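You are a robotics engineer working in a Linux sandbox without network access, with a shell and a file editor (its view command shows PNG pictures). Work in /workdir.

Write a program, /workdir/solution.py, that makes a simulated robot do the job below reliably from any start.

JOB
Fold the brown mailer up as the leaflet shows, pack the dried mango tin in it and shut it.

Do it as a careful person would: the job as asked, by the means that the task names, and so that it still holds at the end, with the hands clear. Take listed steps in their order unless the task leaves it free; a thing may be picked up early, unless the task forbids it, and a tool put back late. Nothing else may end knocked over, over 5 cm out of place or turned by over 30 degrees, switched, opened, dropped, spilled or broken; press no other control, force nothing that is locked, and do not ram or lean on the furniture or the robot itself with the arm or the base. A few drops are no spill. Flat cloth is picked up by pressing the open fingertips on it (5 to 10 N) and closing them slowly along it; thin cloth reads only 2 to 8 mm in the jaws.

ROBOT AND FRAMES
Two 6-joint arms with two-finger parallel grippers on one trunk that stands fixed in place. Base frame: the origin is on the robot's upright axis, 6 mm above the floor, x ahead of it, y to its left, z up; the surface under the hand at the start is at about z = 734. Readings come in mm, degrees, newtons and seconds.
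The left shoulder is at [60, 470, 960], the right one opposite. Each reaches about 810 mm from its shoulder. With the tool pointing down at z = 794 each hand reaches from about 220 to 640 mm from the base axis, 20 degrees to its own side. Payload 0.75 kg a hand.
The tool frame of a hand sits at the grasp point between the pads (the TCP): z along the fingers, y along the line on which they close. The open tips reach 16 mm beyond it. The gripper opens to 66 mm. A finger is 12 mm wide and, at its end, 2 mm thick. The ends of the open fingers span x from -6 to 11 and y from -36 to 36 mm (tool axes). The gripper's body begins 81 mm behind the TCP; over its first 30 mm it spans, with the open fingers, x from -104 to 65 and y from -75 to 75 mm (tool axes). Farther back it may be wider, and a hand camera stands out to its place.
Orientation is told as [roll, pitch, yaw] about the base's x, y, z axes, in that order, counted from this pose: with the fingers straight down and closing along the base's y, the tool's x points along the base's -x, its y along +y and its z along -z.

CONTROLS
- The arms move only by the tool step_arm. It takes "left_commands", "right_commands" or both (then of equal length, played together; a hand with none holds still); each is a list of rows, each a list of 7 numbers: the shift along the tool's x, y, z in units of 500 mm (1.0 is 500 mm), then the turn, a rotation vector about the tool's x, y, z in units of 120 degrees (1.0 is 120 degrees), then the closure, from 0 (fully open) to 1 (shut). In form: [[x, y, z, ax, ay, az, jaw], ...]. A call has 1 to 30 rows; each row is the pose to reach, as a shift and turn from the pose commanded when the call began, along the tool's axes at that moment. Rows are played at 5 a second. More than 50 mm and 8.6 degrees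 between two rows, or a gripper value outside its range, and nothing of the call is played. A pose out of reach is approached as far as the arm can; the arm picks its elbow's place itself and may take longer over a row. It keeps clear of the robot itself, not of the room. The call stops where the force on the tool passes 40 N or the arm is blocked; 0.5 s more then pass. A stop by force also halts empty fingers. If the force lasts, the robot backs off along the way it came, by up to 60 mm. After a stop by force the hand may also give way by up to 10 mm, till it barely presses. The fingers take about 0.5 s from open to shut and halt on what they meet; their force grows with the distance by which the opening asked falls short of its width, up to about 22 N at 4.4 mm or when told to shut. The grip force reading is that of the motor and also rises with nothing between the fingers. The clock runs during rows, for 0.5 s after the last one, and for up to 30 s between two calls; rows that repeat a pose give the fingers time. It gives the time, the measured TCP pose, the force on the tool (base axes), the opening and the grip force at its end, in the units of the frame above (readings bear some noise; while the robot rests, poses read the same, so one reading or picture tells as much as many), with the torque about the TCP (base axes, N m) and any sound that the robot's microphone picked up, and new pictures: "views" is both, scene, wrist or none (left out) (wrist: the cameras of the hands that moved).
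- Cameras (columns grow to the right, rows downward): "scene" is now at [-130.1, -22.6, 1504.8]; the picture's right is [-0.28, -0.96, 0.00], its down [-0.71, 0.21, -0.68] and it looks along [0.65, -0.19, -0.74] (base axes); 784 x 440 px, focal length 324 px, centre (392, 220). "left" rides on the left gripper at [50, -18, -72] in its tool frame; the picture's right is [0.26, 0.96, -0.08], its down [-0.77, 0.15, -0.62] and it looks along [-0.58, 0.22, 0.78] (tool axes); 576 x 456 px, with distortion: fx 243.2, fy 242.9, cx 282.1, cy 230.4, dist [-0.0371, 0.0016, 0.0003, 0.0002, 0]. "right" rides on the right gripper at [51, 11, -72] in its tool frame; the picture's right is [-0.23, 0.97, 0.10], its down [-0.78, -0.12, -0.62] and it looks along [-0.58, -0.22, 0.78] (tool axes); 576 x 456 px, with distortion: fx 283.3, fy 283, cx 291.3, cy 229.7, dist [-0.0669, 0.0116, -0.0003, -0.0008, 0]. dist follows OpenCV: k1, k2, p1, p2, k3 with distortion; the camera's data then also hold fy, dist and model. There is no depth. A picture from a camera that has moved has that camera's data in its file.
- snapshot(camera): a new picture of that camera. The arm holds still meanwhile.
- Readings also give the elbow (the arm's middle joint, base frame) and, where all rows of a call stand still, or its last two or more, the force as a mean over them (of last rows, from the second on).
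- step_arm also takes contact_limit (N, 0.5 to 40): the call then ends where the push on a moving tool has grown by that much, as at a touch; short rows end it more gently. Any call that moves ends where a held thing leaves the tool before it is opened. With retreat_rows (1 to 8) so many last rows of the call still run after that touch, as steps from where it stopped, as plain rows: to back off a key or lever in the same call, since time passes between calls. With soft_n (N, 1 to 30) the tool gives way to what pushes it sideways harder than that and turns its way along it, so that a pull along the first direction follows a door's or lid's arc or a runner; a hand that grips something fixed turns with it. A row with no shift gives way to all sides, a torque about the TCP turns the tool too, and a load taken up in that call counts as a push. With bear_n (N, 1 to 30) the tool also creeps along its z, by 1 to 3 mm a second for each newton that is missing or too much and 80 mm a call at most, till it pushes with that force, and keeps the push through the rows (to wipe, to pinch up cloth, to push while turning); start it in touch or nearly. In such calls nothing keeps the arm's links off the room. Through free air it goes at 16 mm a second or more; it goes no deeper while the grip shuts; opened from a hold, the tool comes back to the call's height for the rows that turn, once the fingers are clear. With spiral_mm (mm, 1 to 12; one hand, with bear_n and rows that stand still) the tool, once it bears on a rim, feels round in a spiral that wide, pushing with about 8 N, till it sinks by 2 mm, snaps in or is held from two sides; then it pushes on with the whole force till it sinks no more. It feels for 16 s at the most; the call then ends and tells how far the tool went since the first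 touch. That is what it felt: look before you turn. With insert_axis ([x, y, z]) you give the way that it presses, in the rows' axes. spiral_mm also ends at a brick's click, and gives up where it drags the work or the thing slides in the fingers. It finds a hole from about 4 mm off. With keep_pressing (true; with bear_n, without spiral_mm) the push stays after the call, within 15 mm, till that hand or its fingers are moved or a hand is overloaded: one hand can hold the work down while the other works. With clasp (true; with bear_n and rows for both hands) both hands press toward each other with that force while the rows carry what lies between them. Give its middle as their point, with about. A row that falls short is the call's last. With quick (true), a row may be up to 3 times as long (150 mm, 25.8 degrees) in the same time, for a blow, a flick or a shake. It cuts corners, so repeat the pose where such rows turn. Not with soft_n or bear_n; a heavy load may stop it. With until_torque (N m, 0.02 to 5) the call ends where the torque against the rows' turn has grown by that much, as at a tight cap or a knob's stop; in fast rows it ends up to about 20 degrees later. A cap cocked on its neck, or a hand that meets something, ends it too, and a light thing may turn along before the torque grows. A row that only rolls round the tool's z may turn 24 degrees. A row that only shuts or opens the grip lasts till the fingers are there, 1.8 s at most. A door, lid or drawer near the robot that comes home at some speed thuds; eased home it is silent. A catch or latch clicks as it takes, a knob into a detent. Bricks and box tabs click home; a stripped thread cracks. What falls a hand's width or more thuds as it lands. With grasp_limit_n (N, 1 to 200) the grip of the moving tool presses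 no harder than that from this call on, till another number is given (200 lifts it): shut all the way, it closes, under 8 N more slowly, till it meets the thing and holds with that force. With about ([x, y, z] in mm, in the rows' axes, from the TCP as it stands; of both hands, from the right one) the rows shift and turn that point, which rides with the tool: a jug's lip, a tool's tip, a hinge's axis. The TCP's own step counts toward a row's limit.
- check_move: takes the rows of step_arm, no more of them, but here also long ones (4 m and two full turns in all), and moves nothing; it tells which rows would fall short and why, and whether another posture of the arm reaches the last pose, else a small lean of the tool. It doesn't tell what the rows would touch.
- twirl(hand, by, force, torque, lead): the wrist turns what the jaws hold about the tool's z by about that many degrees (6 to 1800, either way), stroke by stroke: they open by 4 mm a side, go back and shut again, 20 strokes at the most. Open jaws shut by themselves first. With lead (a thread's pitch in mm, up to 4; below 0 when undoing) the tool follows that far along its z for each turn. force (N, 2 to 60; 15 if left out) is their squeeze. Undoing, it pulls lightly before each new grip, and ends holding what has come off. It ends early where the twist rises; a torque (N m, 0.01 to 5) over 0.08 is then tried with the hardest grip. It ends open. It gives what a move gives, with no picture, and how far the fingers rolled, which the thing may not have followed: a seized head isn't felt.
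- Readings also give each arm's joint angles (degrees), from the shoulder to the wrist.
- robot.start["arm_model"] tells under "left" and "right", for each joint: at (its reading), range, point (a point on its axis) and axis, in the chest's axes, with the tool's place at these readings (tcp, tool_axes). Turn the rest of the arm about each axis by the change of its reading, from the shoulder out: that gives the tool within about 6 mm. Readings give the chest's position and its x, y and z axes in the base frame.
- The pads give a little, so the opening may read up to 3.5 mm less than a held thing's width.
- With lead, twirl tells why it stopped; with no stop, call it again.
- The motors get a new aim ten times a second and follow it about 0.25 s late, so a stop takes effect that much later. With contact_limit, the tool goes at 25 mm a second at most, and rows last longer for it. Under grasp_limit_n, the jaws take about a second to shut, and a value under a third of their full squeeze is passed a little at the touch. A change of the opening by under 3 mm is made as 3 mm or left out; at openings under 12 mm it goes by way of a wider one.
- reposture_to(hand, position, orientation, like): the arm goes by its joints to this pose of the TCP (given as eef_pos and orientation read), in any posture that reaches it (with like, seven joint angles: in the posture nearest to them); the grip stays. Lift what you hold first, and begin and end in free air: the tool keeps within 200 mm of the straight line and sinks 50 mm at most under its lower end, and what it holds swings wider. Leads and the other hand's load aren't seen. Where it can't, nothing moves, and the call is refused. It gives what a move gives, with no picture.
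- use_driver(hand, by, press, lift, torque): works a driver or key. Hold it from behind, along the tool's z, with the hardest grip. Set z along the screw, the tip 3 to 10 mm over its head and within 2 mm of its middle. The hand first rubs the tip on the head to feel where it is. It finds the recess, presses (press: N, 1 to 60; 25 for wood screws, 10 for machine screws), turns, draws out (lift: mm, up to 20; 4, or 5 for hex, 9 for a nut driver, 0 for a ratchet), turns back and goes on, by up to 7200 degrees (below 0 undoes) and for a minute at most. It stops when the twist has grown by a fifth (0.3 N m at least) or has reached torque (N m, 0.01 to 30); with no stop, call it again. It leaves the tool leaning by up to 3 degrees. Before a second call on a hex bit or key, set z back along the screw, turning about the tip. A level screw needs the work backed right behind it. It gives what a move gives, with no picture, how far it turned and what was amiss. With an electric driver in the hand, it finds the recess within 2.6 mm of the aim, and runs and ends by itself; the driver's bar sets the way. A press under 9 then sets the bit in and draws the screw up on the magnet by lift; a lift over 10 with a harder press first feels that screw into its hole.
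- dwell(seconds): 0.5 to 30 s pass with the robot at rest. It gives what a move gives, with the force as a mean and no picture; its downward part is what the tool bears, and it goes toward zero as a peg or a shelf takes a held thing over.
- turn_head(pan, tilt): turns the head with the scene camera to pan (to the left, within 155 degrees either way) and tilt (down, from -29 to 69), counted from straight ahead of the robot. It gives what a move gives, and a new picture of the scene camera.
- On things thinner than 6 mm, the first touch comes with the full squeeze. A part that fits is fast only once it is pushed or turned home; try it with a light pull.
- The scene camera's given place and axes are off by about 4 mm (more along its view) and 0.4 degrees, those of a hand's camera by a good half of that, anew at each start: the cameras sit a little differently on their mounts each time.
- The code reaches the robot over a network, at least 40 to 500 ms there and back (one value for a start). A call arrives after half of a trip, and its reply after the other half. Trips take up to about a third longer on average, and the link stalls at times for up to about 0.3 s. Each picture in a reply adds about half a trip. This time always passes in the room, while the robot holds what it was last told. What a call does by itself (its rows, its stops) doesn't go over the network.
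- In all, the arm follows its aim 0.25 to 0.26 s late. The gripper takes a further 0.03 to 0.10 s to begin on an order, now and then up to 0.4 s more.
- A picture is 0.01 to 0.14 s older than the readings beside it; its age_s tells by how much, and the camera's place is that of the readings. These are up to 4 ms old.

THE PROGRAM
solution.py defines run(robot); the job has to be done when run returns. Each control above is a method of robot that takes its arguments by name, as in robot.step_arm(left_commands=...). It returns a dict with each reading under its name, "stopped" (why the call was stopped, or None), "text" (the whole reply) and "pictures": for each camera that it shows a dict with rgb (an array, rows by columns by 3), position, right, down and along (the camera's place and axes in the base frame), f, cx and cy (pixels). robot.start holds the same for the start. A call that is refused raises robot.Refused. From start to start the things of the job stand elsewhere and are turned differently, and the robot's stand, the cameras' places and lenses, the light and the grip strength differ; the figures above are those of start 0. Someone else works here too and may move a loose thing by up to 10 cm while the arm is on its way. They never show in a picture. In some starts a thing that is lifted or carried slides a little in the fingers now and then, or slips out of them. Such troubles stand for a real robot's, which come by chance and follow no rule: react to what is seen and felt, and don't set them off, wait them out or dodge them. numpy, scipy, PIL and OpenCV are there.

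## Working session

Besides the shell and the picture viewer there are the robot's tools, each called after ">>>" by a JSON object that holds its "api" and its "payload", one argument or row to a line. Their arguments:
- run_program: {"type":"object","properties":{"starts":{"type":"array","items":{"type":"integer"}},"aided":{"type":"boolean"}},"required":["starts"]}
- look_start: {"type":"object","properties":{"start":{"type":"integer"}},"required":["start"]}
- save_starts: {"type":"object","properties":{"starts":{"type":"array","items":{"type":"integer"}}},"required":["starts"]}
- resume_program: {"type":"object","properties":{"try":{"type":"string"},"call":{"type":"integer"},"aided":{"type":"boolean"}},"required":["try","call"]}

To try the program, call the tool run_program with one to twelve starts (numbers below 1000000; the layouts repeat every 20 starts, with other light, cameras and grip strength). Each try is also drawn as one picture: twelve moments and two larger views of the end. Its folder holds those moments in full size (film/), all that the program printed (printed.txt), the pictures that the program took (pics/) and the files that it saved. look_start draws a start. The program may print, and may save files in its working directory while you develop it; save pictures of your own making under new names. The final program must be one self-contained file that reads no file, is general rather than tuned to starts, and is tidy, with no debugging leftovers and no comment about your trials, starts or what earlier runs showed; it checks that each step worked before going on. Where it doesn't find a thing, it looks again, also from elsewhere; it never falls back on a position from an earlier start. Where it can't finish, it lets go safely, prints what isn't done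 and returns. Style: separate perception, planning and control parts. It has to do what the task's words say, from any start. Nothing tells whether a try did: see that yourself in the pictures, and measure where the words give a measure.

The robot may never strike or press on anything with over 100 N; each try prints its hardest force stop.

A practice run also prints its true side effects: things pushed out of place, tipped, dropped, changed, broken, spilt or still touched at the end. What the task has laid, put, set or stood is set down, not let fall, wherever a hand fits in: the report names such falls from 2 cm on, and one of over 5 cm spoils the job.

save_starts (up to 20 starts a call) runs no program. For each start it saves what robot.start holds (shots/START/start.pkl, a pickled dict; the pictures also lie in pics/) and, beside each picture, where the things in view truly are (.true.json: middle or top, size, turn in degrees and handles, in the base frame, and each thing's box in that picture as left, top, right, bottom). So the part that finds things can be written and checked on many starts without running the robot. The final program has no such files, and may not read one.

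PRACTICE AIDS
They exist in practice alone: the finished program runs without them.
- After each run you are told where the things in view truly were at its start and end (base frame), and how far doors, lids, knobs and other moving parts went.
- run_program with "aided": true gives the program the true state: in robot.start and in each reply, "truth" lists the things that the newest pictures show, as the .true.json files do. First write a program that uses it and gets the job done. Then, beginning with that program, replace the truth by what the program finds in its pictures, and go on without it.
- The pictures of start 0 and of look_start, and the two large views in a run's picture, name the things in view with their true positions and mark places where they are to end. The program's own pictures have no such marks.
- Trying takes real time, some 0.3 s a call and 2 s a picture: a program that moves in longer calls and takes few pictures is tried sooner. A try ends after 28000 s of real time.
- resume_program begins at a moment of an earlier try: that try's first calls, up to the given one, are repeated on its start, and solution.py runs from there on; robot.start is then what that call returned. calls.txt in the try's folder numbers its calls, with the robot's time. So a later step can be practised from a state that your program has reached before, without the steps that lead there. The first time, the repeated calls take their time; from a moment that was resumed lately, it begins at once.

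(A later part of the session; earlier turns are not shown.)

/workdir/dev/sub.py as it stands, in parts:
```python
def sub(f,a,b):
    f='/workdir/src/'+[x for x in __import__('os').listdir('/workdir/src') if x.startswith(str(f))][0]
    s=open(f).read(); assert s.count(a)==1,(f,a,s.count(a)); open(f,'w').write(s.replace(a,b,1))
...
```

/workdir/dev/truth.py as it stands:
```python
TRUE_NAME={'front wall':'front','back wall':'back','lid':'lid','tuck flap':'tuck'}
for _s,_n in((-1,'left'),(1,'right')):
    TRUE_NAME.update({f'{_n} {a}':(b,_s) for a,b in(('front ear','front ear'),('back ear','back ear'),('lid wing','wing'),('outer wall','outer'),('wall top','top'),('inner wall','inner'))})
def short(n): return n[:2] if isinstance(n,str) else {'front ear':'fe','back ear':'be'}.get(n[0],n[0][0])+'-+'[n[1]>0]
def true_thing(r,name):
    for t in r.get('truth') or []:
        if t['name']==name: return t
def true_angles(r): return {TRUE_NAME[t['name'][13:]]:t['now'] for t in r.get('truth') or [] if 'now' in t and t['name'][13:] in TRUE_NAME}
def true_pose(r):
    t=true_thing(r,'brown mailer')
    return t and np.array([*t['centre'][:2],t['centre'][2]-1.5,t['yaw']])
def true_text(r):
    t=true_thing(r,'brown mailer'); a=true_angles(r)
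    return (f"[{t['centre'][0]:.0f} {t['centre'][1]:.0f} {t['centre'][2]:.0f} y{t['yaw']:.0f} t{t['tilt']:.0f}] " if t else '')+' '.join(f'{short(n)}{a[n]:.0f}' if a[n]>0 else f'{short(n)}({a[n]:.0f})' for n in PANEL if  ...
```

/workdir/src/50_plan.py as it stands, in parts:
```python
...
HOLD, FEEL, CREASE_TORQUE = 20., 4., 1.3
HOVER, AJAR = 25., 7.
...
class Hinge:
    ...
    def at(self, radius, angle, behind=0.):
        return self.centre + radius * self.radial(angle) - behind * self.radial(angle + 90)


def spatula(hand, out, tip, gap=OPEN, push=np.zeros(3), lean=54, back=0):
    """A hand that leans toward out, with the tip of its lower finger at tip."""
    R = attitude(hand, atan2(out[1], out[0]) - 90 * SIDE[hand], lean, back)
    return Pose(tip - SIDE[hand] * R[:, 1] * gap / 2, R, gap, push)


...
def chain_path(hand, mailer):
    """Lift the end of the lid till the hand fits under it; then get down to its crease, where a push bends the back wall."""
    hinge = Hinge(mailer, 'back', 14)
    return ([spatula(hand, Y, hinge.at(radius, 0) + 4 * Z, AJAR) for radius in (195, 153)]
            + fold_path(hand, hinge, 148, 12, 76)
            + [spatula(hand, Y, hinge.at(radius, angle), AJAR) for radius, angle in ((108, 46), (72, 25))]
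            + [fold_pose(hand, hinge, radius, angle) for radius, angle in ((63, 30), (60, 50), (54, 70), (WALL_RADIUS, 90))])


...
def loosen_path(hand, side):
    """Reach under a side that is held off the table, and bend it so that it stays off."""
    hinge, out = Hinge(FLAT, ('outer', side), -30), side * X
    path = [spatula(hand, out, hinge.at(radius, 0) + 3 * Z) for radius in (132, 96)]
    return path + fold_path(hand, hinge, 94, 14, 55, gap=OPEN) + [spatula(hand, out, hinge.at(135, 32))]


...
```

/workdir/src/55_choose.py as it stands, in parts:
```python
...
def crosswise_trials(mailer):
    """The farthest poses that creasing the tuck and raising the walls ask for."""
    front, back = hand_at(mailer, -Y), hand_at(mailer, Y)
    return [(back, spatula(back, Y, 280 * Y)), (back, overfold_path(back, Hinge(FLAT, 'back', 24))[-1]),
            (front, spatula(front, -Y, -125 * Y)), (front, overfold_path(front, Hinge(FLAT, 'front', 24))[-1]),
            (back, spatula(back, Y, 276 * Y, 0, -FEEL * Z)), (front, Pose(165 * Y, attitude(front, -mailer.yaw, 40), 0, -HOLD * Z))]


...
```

```bash
cd /workdir && cat src/70_job.py src/80_run.py
```

```text
# ======================================================================================
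# The job
# ======================================================================================
class Job:
    def __init__(self, robot):
        self.robot, self.belief = robot, Belief()
        self.arms, self.eyes, self.plan = Arms(robot, self.belief), Eyes(self.belief), Planner(self.belief)
        self.locked, self.parked, self.packed = set(), False, False

    @property
    def mailer(self):
        return self.belief.mailer

    def look(self, outcome=None):
        return self.eyes.track(self.arms.pictures(), outcome or {})

    def travel(self, goals, mailer=None):
        routes = {}
        for hand, goal in goals.items():
            other = OTHER[hand]
            obstacles = [body(other, goals.get(other, self.arms.aim(other))), self.plan.tin_points(), (mailer or self.mailer).surface()]
            poses = self.plan.route(hand, self.arms.aim(hand), goal, np.vstack(obstacles))
            routes[hand] = [(self.arms.joints(hand, pose), pose.gap) for pose in poses]
        self.arms.swing(routes)

    def make_way(self, hand, poses):
        """Send the other hand to rest if this one would come near it in these poses."""
        other = OTHER[hand]
        if min(SIDE[hand] * (pose.p - self.arms.aim(other).p)[1] for pose in poses) < 165:
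            self.travel({other: rest_pose(other)})

    def follow(self, paths, **options):
        """Move along paths that are given in the mailer's frame."""
        mailer = self.mailer
        self.arms.move({hand: [in_world(pose, mailer) for pose in path] for hand, path in paths.items()}, **options)

    def approach(self, poses):
        before = self.mailer
        self.travel({hand: in_world(pose, before) for hand, pose in poses.items()})
        self.look()
        if norm((self.mailer.state - before.state)[:4] * [1, 1, 0, 3]) > 20:
            raise Setback('the mailer has been moved')

    def touch_down(self, poses):
        self.approach({hand: shifted(pose, HOVER * Z) for hand, pose in poses.items()})
        self.arms.land({hand: in_world(pose, self.mailer) for hand, pose in poses.items()})
        self.follow({hand: [pose._replace(push=pose.push / 2), pose] for hand, pose in poses.items()})

    def lift_off(self, hands, height=HOVER):
        self.arms.move({hand: [shifted(self.arms.aim(hand), rise * Z) for rise in (2, height)] for hand in hands})

    def search(self, find):
        """With the hands drawn back, look from one viewpoint after another till find succeeds on the pictures."""
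        for k, (pan, tilt, ahead) in enumerate(VIEWPOINTS, 1):
            self.travel({hand: shifted(rest_pose(hand), ahead * X) for hand in HANDS})
            self.robot.turn_head(pan=pan, tilt=tilt)
            try:
                return find(self.arms.pictures())
            except Setback:
                if k == len(VIEWPOINTS):
                    raise
            finally:
                if pan:
                    self.robot.turn_head(pan=0, tilt=VIEWPOINTS[0][1])

    def survey(self):
        for hand in HANDS:
            find_fingers(View(hand, self.robot.start, self.belief), self.belief, self.robot.start)
        self.search(self.eyes.survey)
        self.crosswise = self.plan.crosswise_station()

    def find_tin(self):
        self.search(self.eyes.locate_tin)
        self.packed = norm(self.belief.tin[:2] - self.mailer.origin[:2]) < 40

    def pick_tin(self, hand, flip, lean, goal):
        place = self.belief.tin
        self.make_way(hand, [tin_grip(hand, spot, self.belief.x[2], lean) for spot in (place, goal)])
        self.travel({hand: shifted(tin_grip(hand, place + flip * Z, self.belief.x[2], lean), 50 * Z)})
        for _ in range(3):
            self.eyes.locate_tin(self.arms.pictures())
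            miss = self.belief.tin - place
            miss[2] = wrap(miss[2], 180)
            if norm(miss) > 30:
                raise Setback('the tin has been moved')
            self.belief.tin = place = place + miss
            grip = tin_grip(hand, place + flip * Z, self.belief.x[2], lean)
            self.arms.move({hand: [shifted(grip, 40 * Z)]})
            if norm(miss) < 4:
                break
        self.arms.move({hand: [grip]}, stride=8)
        if self.arms.actual(hand).p[2] > grip.p[2] + 8:
            raise Setback('a finger came down on the tin')
        self.arms.move({hand: [grip._replace(gap=0)]}, pause=2)
        if not self.holds_tin(hand):
            raise Setback('the tin is not in the fingers')
        if place[0] < TIN_CLEAR_OF_DECK - 8:
            self.draw_tin_out(hand, shifted(self.arms.aim(hand), (TIN_CLEAR_OF_DECK - place[0]) * X))

    def draw_tin_out(self, hand, pose):
        """Slide the tin from under the robot's deck before it is lifted."""
        for force in (4, 9, 15):
            self.arms.move({hand: [pose._replace(push=force * X)]}, stride=6)
            if self.arms.actual(hand).p[0] > pose.p[0] - 8:
                return
        raise Setback('the tin is stuck under the deck')

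    def holds_tin(self, hand):
        return self.arms.aim(hand).gap < 50 < self.arms.actual(hand).gap < 60

    def park_tin(self):
        place = self.plan.parking([(self.crosswise, crosswise_trials)] + self.plan.lengthwise_stations())
        self.parked = place is None
        if self.parked:
            return
        _, hand, flip, lean = self.plan.tin_grips([self.belief.tin, place])
        self.pick_tin(hand, flip, lean, place)
        down = tin_grip(hand, place + flip * Z, self.belief.x[2], lean)._replace(gap=0)
        self.belief.tin = None
        self.carry(hand, [in_mailer(shifted(pose, 16 * Z), self.mailer) for pose in (self.arms.aim(hand), down)], stride=20)
        self.set_tin_down(hand, down)
        self.belief.tin, self.parked = place, True

    def set_tin_down(self, hand, pose):
        self.arms.move({hand: [pose._replace(push=-6 * Z)]}, stride=6)
        self.arms.move({hand: [pose._replace(gap=OPEN)]}, pause=2)
        self.arms.move({hand: [shifted(self.arms.aim(hand), 50 * Z)]}, stride=12)

    def drag_blank(self):
        spots, states = self.plan.drag(self.crosswise)
        own = self.mailer.unplaced()
        self.touch_down({hand: Pose(spot, self.mailer.axes.T @ drag_pose(hand, own, spot).R, 0, -12 * Z)
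                         for hand, spot in spots.items()})
        self.arms.move(drag_paths(spots, [self.mailer.placed(*state.origin[:2], state.yaw) for state in states]), stride=15)
        self.belief.reset([0, 1, 3], states[-1].state[[0, 1, 3]], [8, 8, 4])
        self.lift_off(spots)

    def work(self, hand, path, holder, **options):
        self.follow({hand: path, OTHER[hand]: braced(holder, path)}, **options)

    def lift_lid(self):
        """With the other hand holding the blank down, prise the flat lid up so that it stays off the table."""
        hand = hand_at(self.mailer, Y)
        for attempt, (lean, force) in enumerate(((18, 8), (22, 8), (14, 9), (20, 10))):
            slide, lift, leave = prise_paths(hand, lean, force)
            if attempt:
                self.touch_down({hand: slide[0]})
                holder = in_mailer(self.arms.aim(OTHER[hand]), self.mailer)
            else:
                holder = self.plan.holder(OTHER[hand], [(0, 10)], [self.mailer], slide + lift[-1:])
                self.touch_down({hand: slide[0], OTHER[hand]: holder})
            for path, stride in ((slide[1:], 3), (lift, 10), (leave, 25)):
                self.work(hand, path, holder, stride=stride)
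            self.belief.loosen(5, 2)
            self.look(LID_UP)
            if lid_height(self.mailer) > LID_CLEAR:
                break
        self.lift_off(HANDS)

    def bend_lid(self):
        hand = hand_at(self.mailer, Y)
        path = bending_path(hand, self.mailer)
        holder = self.plan.holder(OTHER[hand], [(0, 10)], [self.mailer], path)
        self.travel({hand: in_world(shifted(path[0], 12 * Z), self.mailer)})
        self.touch_down({OTHER[hand]: holder})
        self.work(hand, path, holder, stride=6)
        self.lift_off([OTHER[hand]])

    def crease_tuck(self):
        flat = self.mailer.bent({'back': 0, 'lid': 0})
        hinge = Hinge(flat, 'tuck', 0)
        hand = hand_at(self.mailer, Y)
        fold = fold_path(hand, hinge, 33, 25, 125, gap=40)
        holder = self.plan.holder(OTHER[hand], [(0, 165)], [flat.bent({'tuck': 125})], fold[::2])
        self.approach({hand: spatula(hand, Y, hinge.at(65, 15)), OTHER[hand]: shifted(holder, 50 * Z)})
        self.follow({hand: [spatula(hand, Y, hinge.at(radius, 0) + 7 * Z) for radius in (60, 32)]}, stride=12)
        self.follow({OTHER[hand]: [shifted(holder, 0), holder]}, stride=10)
        self.work(hand, fold, holder, stride=4)
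        self.work(hand, [spatula(hand, Y, hinge.at(33, 80, 2)), spatula(hand, Y, hinge.at(70, 25))], holder)
        self.lift_off([OTHER[hand]], 50)

    def raise_walls(self):
        hinges = [Hinge(FLAT, name, 24) for name in ('front', 'back')]
        (front, back), (a, b) = hinges, [hand_at(self.mailer, hinge.out) for hinge in hinges]
        if self.mailer['back'] < 40:
            path = [spatula(a, -Y, front.at(radius, 0) + 3 * Z) for radius in (68, 46)] + fold_path(a, front, 45, 12, 26, gap=OPEN)
            path += fold_path(a, front, 41, 45, 130, gap=40) + overfold_path(a, front)[:1]
            holder = self.plan.holder(b, [(24, 18)], [self.mailer.bent({'front': angle}) for angle in (90, 140)], path[::2])
            self.travel({a: in_world(shifted(path[0], 12 * Z), self.mailer)})
            seesaw = self.plan.holder(b, [(24, 128)], [self.mailer], path[:1])
            self.touch_down({b: seesaw})
            self.follow({a: path[:2]}, stride=6)
            self.follow({b: [shifted(seesaw, 30 * Z), shifted(holder, HOVER * Z), shifted(holder, 0), holder]}, stride=12)
            self.work(a, path[2:], holder, stride=3.5)
            self.belief.expect({'front': EARS_TOUCH}, 3)
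            self.lift_off([b])
            path = chain_path(b, self.mailer)
            self.travel({b: in_world(shifted(path[0], HOVER * Z), self.mailer)})
            self.follow({b: path}, stride=10)
            self.belief.expect({'front': 141, 'back': 98, 'lid': 10}, 4.5)
            self.belief.expect({('front ear', side): -12 for side in (-1, 1)}, 4.5)
            self.belief.loosen(8, 3)
            self.look()
            self.follow({b: fold_path(b, back, WALL_RADIUS, 100, EARS_TOUCH)}, stride=3.5)
        else:
            self.approach({hand: spatula(hand, hinge.out, hinge.at(110, 15), AJAR) for hand, hinge in zip((a, b), hinges)})
            self.follow({hand: fold_path(hand, hinge, WALL_RADIUS, 60, EARS_TOUCH) for hand, hinge in zip((a, b), hinges)}, stride=3.5)
        self.follow({hand: overfold_path(hand, hinge) for hand, hinge in zip((a, b), hinges)}, stride=2, pause=8)
        self.follow({hand: [spatula(hand, hinge.out, hinge.at(radius, angle, 3), AJAR) for radius, angle in ((37, 125), (37, 90), (60, 35), (110, 20))]
                     for hand, hinge in zip((a, b), hinges)})

    def pinch_front(self, hand, lean):
        self.approach({hand: shifted(wall_pinch(hand, self.mailer, lean), 45 * Z)._replace(gap=40)})
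        pinch = wall_pinch(hand, self.mailer, lean)
        self.follow({hand: [pinch._replace(gap=40), pinch]}, stride=10, pause=2)
        if not .5 < self.arms.actual(hand).gap < 6:
            raise Setback('the front wall is not in the fingers')
        return pinch

    def place_tray(self, goal):
        """Slide and turn the mailer by its front wall."""
        def grips(hand, lean):
            pinch, start = wall_pinch(hand, self.mailer, lean), self.mailer
            return [in_world(pinch, start.placed(*(start.origin + (goal.origin - start.origin) * share)[:2],
                                                 start.yaw + wrap(goal.yaw - start.yaw) * share))
                    for share in np.linspace(0, 1, 7)]

        hand, lean = min(product(HANDS, (10, 0, 20, -10)), key=lambda way: self.plan.effort(way[0], grips(*way)))
        self.make_way(hand, grips(hand, lean))
        self.pinch_front(hand, lean)
        path = grips(hand, lean)
        self.arms.move({hand: path + [path[-1]._replace(gap=40)]}, stride=10, twist=4)
        self.lift_off([hand], 45)
        self.belief.reset([0, 1, 3], goal.state[[0, 1, 3]], [8, 8, 4])

    def turn_tray(self):
        self.place_tray(self.plan.station(self.mailer.placed(0, 0, -90), partial(ear_trials, EARS[0]), self.plan.tin_points())[1])

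    def fold_ear(self, ear):
        hand = hand_at(self.mailer, ear[1] * X)
        path = ear_path(hand, self.mailer, ear)
        holder = self.plan.holder(OTHER[hand], [(-25 * ear[1], -10)], [self.mailer], path[-3:])
        self.travel({hand: in_world(path[0], self.mailer)})
        self.touch_down({OTHER[hand]: holder})
        self.work(hand, ear_path(hand, self.mailer, ear)[:-1], holder, stride=5)
        self.work(hand, ear_path(hand, self.mailer, ear)[-1:], holder, stride=10)
        self.lift_off([OTHER[hand]], 60)

    def loosen_side(self, side):
        hand = hand_at(self.mailer, side * X)
        path = loosen_path(hand, side)
        self.travel({hand: in_world(shifted(path[0], 10 * Z), self.mailer)})
        pinch = self.pinch_front(OTHER[hand], 10)
        self.follow({OTHER[hand]: [tilted(pinch, side)], hand: path[:1]}, stride=8)
        self.follow({hand: path[1:2]}, stride=10)
        self.follow({OTHER[hand]: [pinch, pinch._replace(push=-HOLD * Z)], hand: path[1:3]}, stride=8)
        self.work(hand, path[3:], pinch._replace(push=-HOLD * Z), stride=6)
        self.follow({OTHER[hand]: [pinch, pinch._replace(gap=40)]})
        self.lift_off([OTHER[hand]], 45)

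    def roll_side(self, side):
        hand = hand_at(self.mailer, side * X)
        other = OTHER[hand]
        self.approach({hand: shifted(standing_path(hand, self.mailer, side)[0], 10 * Z),
                       other: clamp_path(other, self.mailer, -side)[0]})
        *clamp, firm, easy, free, away = [in_world(pose, self.mailer) for pose in clamp_path(other, self.mailer, -side)]
        self.arms.move({other: clamp + [firm]}, stride=5)
        self.belief.loosen(5, 4)
        self.look({'back': 91})
        tip, roll, rock, stroke, leave = rolling_paths(hand, side)
        self.arms.clicks = 0
        self.work(hand, standing_path(hand, self.mailer, side), in_mailer(firm, self.mailer), stride=7)
        self.work(hand, tip, in_mailer(firm, self.mailer), stride=4, twist=3)
        self.arms.move({other: [easy]})
        self.belief.expect({('front ear', side): 89, ('back ear', side): 89}, 1.5)
        self.belief.expect({('outer', side): 87, ('top', side): 76, ('inner', side): self.mailer['inner', side] + 8}, 4.5)
        self.belief.loosen(10, 7)
        self.look()
        for path in (roll, rock, rock):
            self.work(hand, path, in_mailer(easy, self.mailer), stride=4, twist=3, pause=2)
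            if closed := 7 < self.arms.actual(hand).gap < 11:
                break
        if closed:
            self.follow({hand: stroke}, stride=1.5, grasp_limit_n=10)
            self.follow({hand: stroke[-1:]}, pause=3, grasp_limit_n=6)
        self.arms.move({other: [free, away, shifted(away, 40 * SIDE[other] * Y)]}, stride=12)
        if not closed:
            raise Setback('the side wall does not close round its ears')
        self.follow({hand: leave}, stride=10, grasp_limit_n=200)

    def seat_side(self, side):
        hand = hand_at(self.mailer, side * X)
        path = seat_path(hand, side)
        self.approach({hand: path[0]})
        self.follow({hand: path}, stride=6, pause=6)
        self.lift_off([hand])
        if not self.arms.clicks:
            raise Setback('the tabs do not click into their slots')
        self.locked.add(side)

    def fold_wing(self, side):
        hand = hand_at(self.mailer, side * X)
        landing, holder = prop_path(OTHER[hand], -side)
        self.travel({hand: in_world(shifted(wing_path(hand, self.mailer, side)[0][0], 15 * side * X), self.mailer)})
        self.touch_down({OTHER[hand]: landing})
        self.follow({OTHER[hand]: [holder]}, twist=3)
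        self.belief.expect({'lid': min(self.mailer['lid'], -20)}, 4.5)
        self.look()
        sweep, leave = wing_path(hand, self.mailer, side)
        self.work(hand, sweep, holder, stride=5)
        self.work(hand, leave, holder, stride=12)
        self.follow({OTHER[hand]: [landing]}, twist=4)
        self.lift_off([OTHER[hand]], 65)

    def carry(self, hand, path, **options):
        self.follow({hand: path}, **options)
        if not self.holds_tin(hand):
            raise Setback('the tin has slipped from the fingers')

    def pack_tin(self):
        box = self.mailer.state[[0, 1, 3]]
        (_, hand, flip, lean), way = min((self.plan.tin_grips([self.belief.tin, box + way * Z]), way) for way in (0, 180))
        self.pick_tin(hand, flip, lean, box)
        mailer = self.mailer
        held = in_mailer(shifted(self.arms.aim(hand), 16 * Z), mailer)
        grip = in_mailer(tin_grip(hand, mailer.state[[0, 1, 3]] + (way + flip) * Z, mailer.origin[2], lean), mailer)
        path = packing_path(grip, np.sign(held.p[0]))
        wide = shifted(held, X * (max(held.p[0], path[0].p[0], key=abs) - held.p[0]))
        self.belief.tin = None
        try:
            self.carry(hand, [held, wide, path[0]], stride=20)
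            self.look()
            self.carry(hand, path[1:3], stride=20)
            self.carry(hand, path[3:], stride=8)
            if self.arms.actual(hand).p[2] > self.mailer.world(path[-1].p)[2] + 8:
                raise Setback('the tin does not go down into the tray')
        except Setback:
            if 50 < self.arms.actual(hand).gap < 60:
                inside = abs(self.mailer.local(self.arms.actual(hand).p)[0]) < 100
                self.carry(hand, path[2 * inside::-1], stride=12)
                self.set_tin_down(hand, shifted(self.arms.aim(hand), -16 * Z))
            raise
        self.packed = True
        self.follow({hand: [path[-1]._replace(gap=63, push=0 * Z)]}, pause=2)
        self.follow({hand: [pose._replace(gap=63) for pose in path[-2:0:-1]]}, stride=12)

    def shut_lid(self):
        hand = min(HANDS, key=lambda hand: self.plan.effort(hand, [in_world(pose, self.mailer) for pose in shutting_path(hand, self.mailer)]))
        self.approach({hand: shutting_path(hand, self.mailer)[0]})
        self.follow({hand: shutting_path(hand, self.mailer) + pressing_path(hand)}, stride=4, twist=3, pause=8)
        self.lift_off([hand], 40)

    def blank_lies_straight(self):
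        present, best = (self.plan.cramp(state, crosswise_trials(state), NO_POINTS) for state in (self.mailer, self.crosswise))
        miss = remoteness(self.mailer, self.crosswise)
        return miss < 1 or miss < 25 and present < best + (120 if lid_height(self.mailer) > 10 else 15)

    def undone(self):
        """The steps that are still to do, in their order."""
        mailer = self.mailer
        faces_robot = abs(wrap(mailer.yaw + 90)) < 45
        if self.belief.tin is None and not self.packed:
            yield Step('find the tin', self.find_tin)
        if not self.parked:
            yield Step('put the tin aside', self.park_tin)
        if min(mailer['front'], mailer['back']) < (40 if faces_robot else 62):
            if mailer['front'] < 40 and not self.blank_lies_straight():
                yield Step('lay the blank straight', self.drag_blank)
            if mailer['tuck'] < 30 and mailer['back'] < 30:
                if lid_height(mailer) < LID_CLEAR:
                    yield Step('get the lid off the table', self.lift_lid)
                yield Step('crease the tuck', self.crease_tuck, {'tuck': 65})
            elif lid_height(mailer) < 11:
                yield Step('bend the lid up', self.bend_lid, LID_UP)
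            yield Step('raise the front and back walls', self.raise_walls, WALLS_UP)
        if not faces_robot:
            yield Step('turn the tray to face the robot', self.turn_tray)
        for ear in EARS:
            if mailer[ear] < 68:
                yield Step(f'fold {called(*ear)} in', partial(self.fold_ear, ear), {ear: 88}, partial(ear_trials, ear))
        for side in sorted({-1, 1} - self.locked):
            name, panels = called('side', side), [('outer', side), ('top', side), ('inner', side)]
            if mailer['outer', side] < 5:
                yield Step(f'get {name} off the table', partial(self.loosen_side, side), dict(zip(panels, (12, 6, 6))),
                           partial(side_trials, side))
            if mailer['outer', side] < 80:
                yield Step(f'roll {name} over', partial(self.roll_side, side), dict.fromkeys(['back'] + panels, 90),
                           partial(side_trials, side))
            yield Step(f'press {name} home', partial(self.seat_side, side))
        for side in (-1, 1):
            if mailer['wing', side] < 76:
                yield Step(f'fold {called("wing", side)}', partial(self.fold_wing, side), {('wing', side): 88},
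                           partial(wing_trials, side))
        if not self.packed:
            yield Step('pack the tin', self.pack_tin, trials=lid_trials)
        if mailer['lid'] < 85:
            yield Step('shut the lid', self.shut_lid, {'lid': 91, 'tuck': 89})

    def back_off(self):
        """Let go, and draw the fingers out the way they point."""
        for hand in HANDS:
            pose = self.arms.actual(hand)
            if pose.p[2] < self.belief.x[2] + 135:
                free = pose._replace(gap=OPEN if pose.gap > 1 else 0)
                with suppress(Setback):
                    self.arms.move({hand: [free, shifted(free, 15 * Z - 50 * pose.R[:, 2])]}, stride=12, grasp_limit_n=200)

    def inspect(self, outcome):
        hoped = self.mailer.bent(outcome)
        focus = hoped.world(BLANK_MIDDLE * (hoped['back'] < 40)) * [1, .7, 1]
        for _ in range(3):
            try:
                self.travel({hand: watch_pose(hand, focus) for hand in HANDS}, hoped)
                break
            except Setback:
                self.back_off()
        self.belief.loosen(4, 2, 3)
        for side in self.locked:
            self.belief.expect(locked_side(side), .3)
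        try:
            self.look(outcome)
        except Setback:
            self.belief.loosen(10, 5, 8)
            self.search(partial(self.eyes.track, outcome=outcome))

    def complete(self):
        tries = Counter()
        while step := next(self.undone(), None):
            tries[step.name] += 1
            if tries[step.name] > ATTEMPTS:
                return
            self.attempt(step)

    def attempt(self, step):
        if step.trials and (goal := self.plan.roomier_station(step.trials)):
            self.attempt(Step(f'make room to {step.name}', partial(self.place_tray, goal)))
        try:
            step.action()
        except Setback as setback:
            print(f'Trying to {step.name}: {setback}.')
            self.back_off()
        self.inspect(step.outcome)


ATTEMPTS = 8
VIEWPOINTS = [(0, 52, 0), (-25, 48, 90), (25, 48, -30), (0, 60, 160)]
LID_CLEAR = 17.
Step = namedtuple('Step', 'name action outcome trials', defaults=({}, None))


def lid_height(mailer):
    return Hinge(mailer, 'tuck', 0).centre[2]


def locked_side(side):
    return dict.fromkeys(['front', 'back'] + [(name, side) for name in ('front ear', 'back ear', 'outer', 'top', 'inner')], 90)


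def called(part, side):
    return f'the {"left" if side < 0 else "right"} {part}'


def run(robot):
    job = Job(robot)
    try:
        job.survey()
        job.complete()
    except Setback as setback:
        print(f'Giving up: {setback}.')
        job.back_off()
    with suppress(Setback):
        job.travel({hand: rest_pose(hand) for hand in HANDS})
    undone = [step.name for step in job.undone()] if job.belief.site else ['find the mailer, and all that follows']
    print('Not done: ' + '; '.join(undone) + '.' if undone else 'The mailer is folded, packed and shut.')
```

```bash
cd /workdir && cat src/60_control.py src/47_eyes.py; cat dev/mk.sh dev/full.py dev/sub.py
```

```text
# ======================================================================================
# Control
# ======================================================================================
JOINT_STIFFNESS = np.array([60, 275, 275, 78, 110, 10.4]) * 1000 * RAD
JOINT_SAG = np.array([0, -.38, .15, .15, -.2, 0])
JOINT_FRICTION = np.array([.08, .85, .33, .2, .2, .2])
FIRM_PUSH = 17.5
ROWS_PER_CALL, ROW_TURN = 30, 5.6


def tool_axes(orientation):
    return Rotation.from_euler('xyz', orientation, degrees=True).as_matrix() * [-1, 1, -1]


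def read_joints(reply, hand):
    return np.delete(np.array(reply[hand + '_joint angles'], float), 2)


def blend(a, b, share):
    return Pose(a.p + (b.p - a.p) * share, turn(turn_between(a.R, b.R) * share) @ a.R,
                a.gap + (b.gap - a.gap) * share, a.push + (b.push - a.push) * share)


class Drive:
    """Turns the wanted joint angles of one soft arm into the rows that bring it there."""

    def __init__(self, hand, reply):
        self.hand, self.gap = hand, float(reply[hand + '_width'])
        self.anchor(reply)

    def anchor(self, reply):
        self.q, self.push = read_joints(reply, self.hand), np.zeros(3)
        self.sense = self.load = np.zeros(6)
        self.sent = np.array(reply[self.hand + '_eef_pos'], float), tool_axes(reply[self.hand + '_orientation'])

    def realign(self, reply):
        """In free air the arm rests where it is wanted; if not, the robot holds another aim than the one sent."""
        q = read_joints(reply, self.hand)
        wanted, found = Chain(self.hand, self.q), Chain(self.hand, q)
        astray = norm(found.tip - wanted.tip) > 9 or norm(turn_between(wanted.R, found.R)) > 2.5
        if astray:
            aim = Chain(self.hand, q + JOINT_SAG + JOINT_FRICTION * self.sense)
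            self.q, self.sent = q, (aim.tcp, aim.R)
        return astray

    def rows(self, steps):
        """Each joint is told to go farther by its sag, its share of the push and, unless it bears firmly, its friction."""
        (p, R), rows = self.sent, []
        for q, self.gap, self.push in steps:
            load = Chain(self.hand, q).levers @ self.push / JOINT_STIFFNESS
            self.sense = np.clip(self.sense + (q + load - self.q - self.load) / .06, -1, 1)
            self.sense *= norm(self.push) < FIRM_PUSH
            self.q, self.load = q, load
            aim = Chain(self.hand, q + JOINT_SAG + JOINT_FRICTION * self.sense + load)
            self.sent = aim.tcp, aim.R
            rows.append(np.r_[(aim.tcp - p) @ R / 500, turn_between(R, aim.R) @ R / 120,
                              np.clip(1 - self.gap / OPEN, 0, 1)].tolist())
        return rows


class Arms:
    """Moves the true fingertips, as the belief places them."""

    def __init__(self, robot, belief):
        self.robot, self.belief, self.reply = robot, belief, robot.start
        self.drives = {hand: Drive(hand, robot.start) for hand in HANDS}
        self.clicks = 0

    def aim(self, hand):
        drive = self.drives[hand]
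        return Pose(*self.belief.true_pose(hand, drive.q), drive.gap, drive.push)

    def actual(self, hand):
        return Pose(*self.belief.true_pose(hand, read_joints(self.reply, hand)), self.reply[hand + '_width'])

    def joints(self, hand, pose, near=None):
        """The joint readings at which the hand truly has this pose."""
        p, R = pose.p, pose.R
        for _ in range(3):
            q, spare = solve_joints(hand, p, R)
            if near is not None:
                q = min(q, flipped_wrist(q), key=lambda option: abs(option - near).sum())
            error = self.belief.arm_error(hand, q)
            p, R = pose.p - error[:3], turn(-error[3:]) @ pose.R
        if spare < 0:
            raise Setback(f'out of reach of the {hand} arm')
        return q

    def move(self, paths, stride=30, twist=ROW_TURN, **options):
        """Go through poses on straight lines, the hands in step; stride and twist are per row."""
        poses = {hand: self.aim(hand) for hand in paths}
        joints = {hand: self.drives[hand].q for hand in paths}
        steps = {hand: [] for hand in paths}
        for k in range(max(map(len, paths.values()))):
            legs = {hand: (poses[hand], path[min(k, len(path) - 1)]) for hand, path in paths.items()}
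            count = 1 + int(max(max(norm(b.p - a.p) / stride, norm(turn_between(a.R, b.R)) / twist,
                                    norm(b.push - a.push) / 4, abs(b.gap - a.gap) / 20)
                                for a, b in legs.values()))
            for (hand, (a, b)), i in product(legs.items(), range(count)):
                poses[hand] = pose = blend(a, b, (i + 1) / count)
                joints[hand] = self.joints(hand, pose, joints[hand])
                steps[hand].append((joints[hand], pose.gap, pose.push))
        self.play(steps, **options)

    def swing(self, routes, retries=2):
        """Go through free air by the joints; a route lists joint angles with openings."""
        steps = {hand: [] for hand in routes}
        for hand, route in routes.items():
            q, gap = self.drives[hand].q, self.drives[hand].gap
            for goal, goal_gap in route:
                links = [Chain(hand, q + (goal - q) * share) for share in np.linspace(0, 1, 9)]
                count = 1 + int(8 * max(max(norm(b.tcp - a.tcp) / 32, norm(turn_between(a.R, b.R)) / ROW_TURN,
                                            abs(goal - q).max() / 120) for a, b in zip(links, links[1:])))
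                steps[hand] += [(q + (goal - q) * share, gap + (goal_gap - gap) * share, np.zeros(3))
                                for share in np.arange(1, count + 1) / count]
                q, gap = goal, goal_gap
        self.play(steps)
        astray = {hand: route[-1:] for hand, route in routes.items() if self.drives[hand].realign(self.reply)}
        if astray and not retries:
            raise Setback('an arm does not arrive')
        if astray:
            self.swing(astray, retries - 1)

    def bears(self, hand):
        """Whether something holds the fingertips up from where the motors would take them."""
        drive = self.drives[hand]
        return Chain(hand, read_joints(self.reply, hand)).tip[2] - Chain(hand, drive.q + drive.load).tip[2] > 2.5

    def land(self, poses):
        """Lower the fingertips till they bear on what lies at these poses, and learn their height from it."""
        depths = dict.fromkeys(poses, 4)
        while max(depths.values()) < 20:
            self.move({hand: [shifted(pose, -depths[hand] * Z)] for hand, pose in poses.items()}, stride=9)
            floating = [hand for hand in poses if not self.bears(hand)]
            if not floating:
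                for hand, pose in poses.items():
                    if self.actual(hand).p[2] > pose.p[2] + 10:
                        raise Setback(f'the {hand} hand came down on something')
                for hand, height in [(hand, pose.p[2] - self.belief.x[2]) for hand, pose in poses.items()]:
                    self.belief.touch(hand, read_joints(self.reply, hand), height)
                return
            depths.update({hand: depths[hand] + 3 for hand in floating})
        raise Setback('the fingers found nothing to bear on')

    def pictures(self):
        self.play({hand: [(drive.q, drive.gap, drive.push)] for hand, drive in self.drives.items()}, views='both')
        return self.reply

    def play(self, steps, pause=0, **options):
        """Send the steps in as few calls as may be, and carry on where a call ends early for a harmless reason."""
        length = max(map(len, steps.values())) + pause
        steps = {hand: rows + rows[-1:] * (length - len(rows)) for hand, rows in steps.items()}
        first = 0
        while first < length:
            for hand, rows in steps.items():
                options[hand + '_commands'] = copy(self.drives[hand]).rows(rows[first:first + ROWS_PER_CALL])
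            try:
                self.reply = self.robot.step_arm(**options)
            except self.robot.Refused as refusal:
                raise Setback(f'a move was refused ({refusal})') from refusal
            self.clicks += str(self.reply.get('heard')).count('click')
            reason = self.reply['stopped']
            short = re.search(r'out of reach.*?row (\d+).*?(?:short by ([\d.]+) mm|$)', self.reply['text'], re.M)
            last = re.search(r'row (\d+)', reason) if reason else short
            played = int(last.group(1)) if last else ROWS_PER_CALL
            for hand, rows in steps.items():
                self.drives[hand].rows(rows[first:first + played])
            wanted = {hand: (drive.q, drive.gap, drive.push) for hand, drive in self.drives.items()}
            for hand in HANDS if reason else ():
                self.drives[hand].anchor(self.reply)
            first += played
            if reason and 'left the tool' in reason:
                self.play({hand: [(self.drives[hand].q * (1 - share) + q * share, gap, push * share) for share in (.25, .5, .75, 1)]
                           for hand, (q, gap, push) in wanted.items()})
            elif reason or short and float(short.group(2) or 99) > 9:
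                raise Setback(f'the move was {reason or "out of reach"}')


class Eyes:
    """Keeps the belief up to date from the pictures of all three cameras."""

    def __init__(self, belief):
        self.belief = belief

    def views(self, reply):
        for hand in HANDS:
            self.belief.arrive(hand, read_joints(reply, hand))
        return [View(name, reply, self.belief) for name in ('scene',) + HANDS]

    def survey(self, reply):
        """Find the flat blank, the table, the leaflet and the tin with nothing known before."""
        belief, views = self.belief, self.views(reply)
        x, y, yaw = find_blank(views[0], TABLE_HEIGHT)
        creases = np.zeros(N_MAILER - 4)
        belief.reset(belief.part['mailer'], np.r_[x, y, TABLE_HEIGHT, yaw, creases], np.r_[12, 10, 14, 3, creases + .3])
        for chosen in (views[:1], views):
            fit = Fit(belief, chosen, {})
            fit.refine()
            if fit.quality < .45:
                raise Setback('the flat mailer is not to be seen')
            fit.commit(belief)
        belief.site = Site(views, belief.mailer)
        belief.tin = find_tin(views, belief.mailer, belief.site.free)

    def locate_tin(self, reply):
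        self.belief.tin = None
        self.belief.tin = find_tin(self.views(reply), self.belief.mailer, self.belief.site.free)
        if self.belief.tin is None:
            raise Setback('the tin is not to be seen')

    def explain(self, views, outcome, share, reach):
        """Fit the mailer on the guess that this share of the outcome came about and it slid no farther than reach."""
        belief = self.belief.twin()
        belief.loosen(reach / 2, reach / 6)
        fit = Fit(belief, views, {name: share * angle + (1 - share) * belief.x[crease(name)] for name, angle in outcome.items()})
        if reach:
            step = np.sqrt(reach * .3)
            fit.slide(np.arange(-reach, reach + 1, step), np.arange(-reach, reach + 1, 1.5 * step) / 3, step * .6)
        fit.refine((.6, .35, .2, .1, 0, 0) if reach else (1, .6, .35, .2, .1, 0, 0))
        changes = [fit.scan(name) for name in outcome if name[0] != 'top' and fit.quality > .35]
        return fit, not any(changes)

    def track(self, reply, outcome):
        """Find the mailer again and measure the creases that were to be bent to the angles in outcome."""
        views, fits = self.views(reply), []
        for reach in (0, 30, 120):
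            for share in (1, 0, .5) if outcome else (1,):
                fit, steady = self.explain(views, outcome, share, reach)
                fits.append((fit.score(fit.arrange()) + 8 * (share == 1), fit))
                if steady and fit.quality > .78:
                    break
            fit = max(fits, key=lambda entry: entry[0])[1]
            if fit.quality > .65:
                break
        if fit.quality < .5:
            raise Setback('the mailer is not where it should be')
        fit.commit(self.belief)
        return fit


#!/bin/bash
# usage: mk.sh [run call] < experiment
cd /workdir/dev; (cat ../src/*.py truth.py harness.py; if [ -n "$1" ]; then echo "RESUME=('$1',$2)"; else echo RESUME=None; fi; cat -) > ../solution.py; python3 -c "exec(open('../solution.py').read())"
ATTEMPTS=5
def main(j):
    if not RESUME: j.survey()
    j.complete()
    print('\nSTEP END',[s.name for s in j.undone()])
def sub(f,a,b):
    f='/workdir/src/'+[x for x in __import__('os').listdir('/workdir/src') if x.startswith(str(f))][0]
    s=open(f).read(); assert s.count(a)==1,(f,a,s.count(a)); open(f,'w').write(s.replace(a,b,1))
def redef(f,head,new):
    """replace the def/class that starts with head (incl. its indentation)"""
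    import re
    f='/workdir/src/'+[x for x in __import__('os').listdir('/workdir/src') if x.startswith(str(f))][0]
    L=open(f).read().split('\n'); I=[i for i,l in enumerate(L) if l.startswith(head)]; assert len(I)==1,(head,I); i=I[0]
    ind=len(head)-len(head.lstrip()); j=i+1
    while j<len(L) and (not L[j].strip() or len(L[j])-len(L[j].lstrip())>ind): j+=1
    while not L[j-1].strip(): j-=1
    if not new:
        while j<len(L) and not L[j].strip(): j+=1
    open(f,'w').write('\n'.join(L[:i]+(new.strip('\n').split('\n') if new else [])+L[j:]))
```

```bash
cd /workdir && python3 - <<'E'
exec(open('/workdir/dev/sub.py').read())
sub(55,"spatula(back, Y, 276 * Y, 0, -FEEL * Z))","spatula(back, Y, 276 * Y, 0, -FEEL * Z, 18))")
sub(50,"hinge.at(radius, 0) + 4 * Z, AJAR) for radius in (195, 153)","hinge.at(radius, 0) + 5.5 * Z, AJAR) for radius in (195, 153)")
sub(50,"hinge.at(radius, 0) + 3 * Z) for radius in (132, 96)","hinge.at(radius, 0) + 5 * Z) for radius in (132, 96)")
E
time python3 dev/maps.py 6 7 8 17
```

```text
6 park ([559, -300, -82], [3, 'right', 180, 0]) 390,65,180 0 | -60,-30/112,81>390,65,-180 
     405,0,-90 fe+0 be+5 fe-0 -> 330,0,-90 be-5 S-5 S+5 W-5 W+5 -> 390,0,-90 L0 8s
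7 park ([384, -450, 25], [0, 'right', 0, 0]) 397,-104,-8 34 | -112,-30/112,30>415,-104,-36 0,135/-112,-81>397,-104,-8 
     465,-20,-90 fe+15 -> 437,-5,-106 be+42 fe-40 -> 465,-20,-90 be-15 S-14 -> 451,-12,-98 S+17 W-12 W+27 L22 12s
8 park ([434, -400, -131], [2, 'right', 180, 0]) 398,64,172 10 | -112,30/0,-84>387,118,-106 0,-84/112,30>448,157,-188 -112,-81/112,81>398,64,-188 
     361,52,-82 fe+24 -> 331,-32,-98 be+24 -> 405,20,-90 fe-2 be-2 S-2 S+2 W-2 -> 331,-32,-98 W+18 -> 390,0,-90 L0 11s
17 park ([559, 500, 44], [14, 'left', 0, 10]) 375,-65,0 0 | -112,81/112,81>296,127,-70 -112,81/112,-30>343,16,-20 -60,195/112,-81>375,-65,0 
     405,0,-90 fe+1 be+0 fe-1 -> 360,0,-90 be-1 S-1 S+1 W-1 W+1 L1 9s
real	0m41.799s
user	0m41.549s
sys	0m0.351s
```

```bash
cd /workdir && dev/mk.sh < dev/full.py && echo ok
```

```text
ok
```

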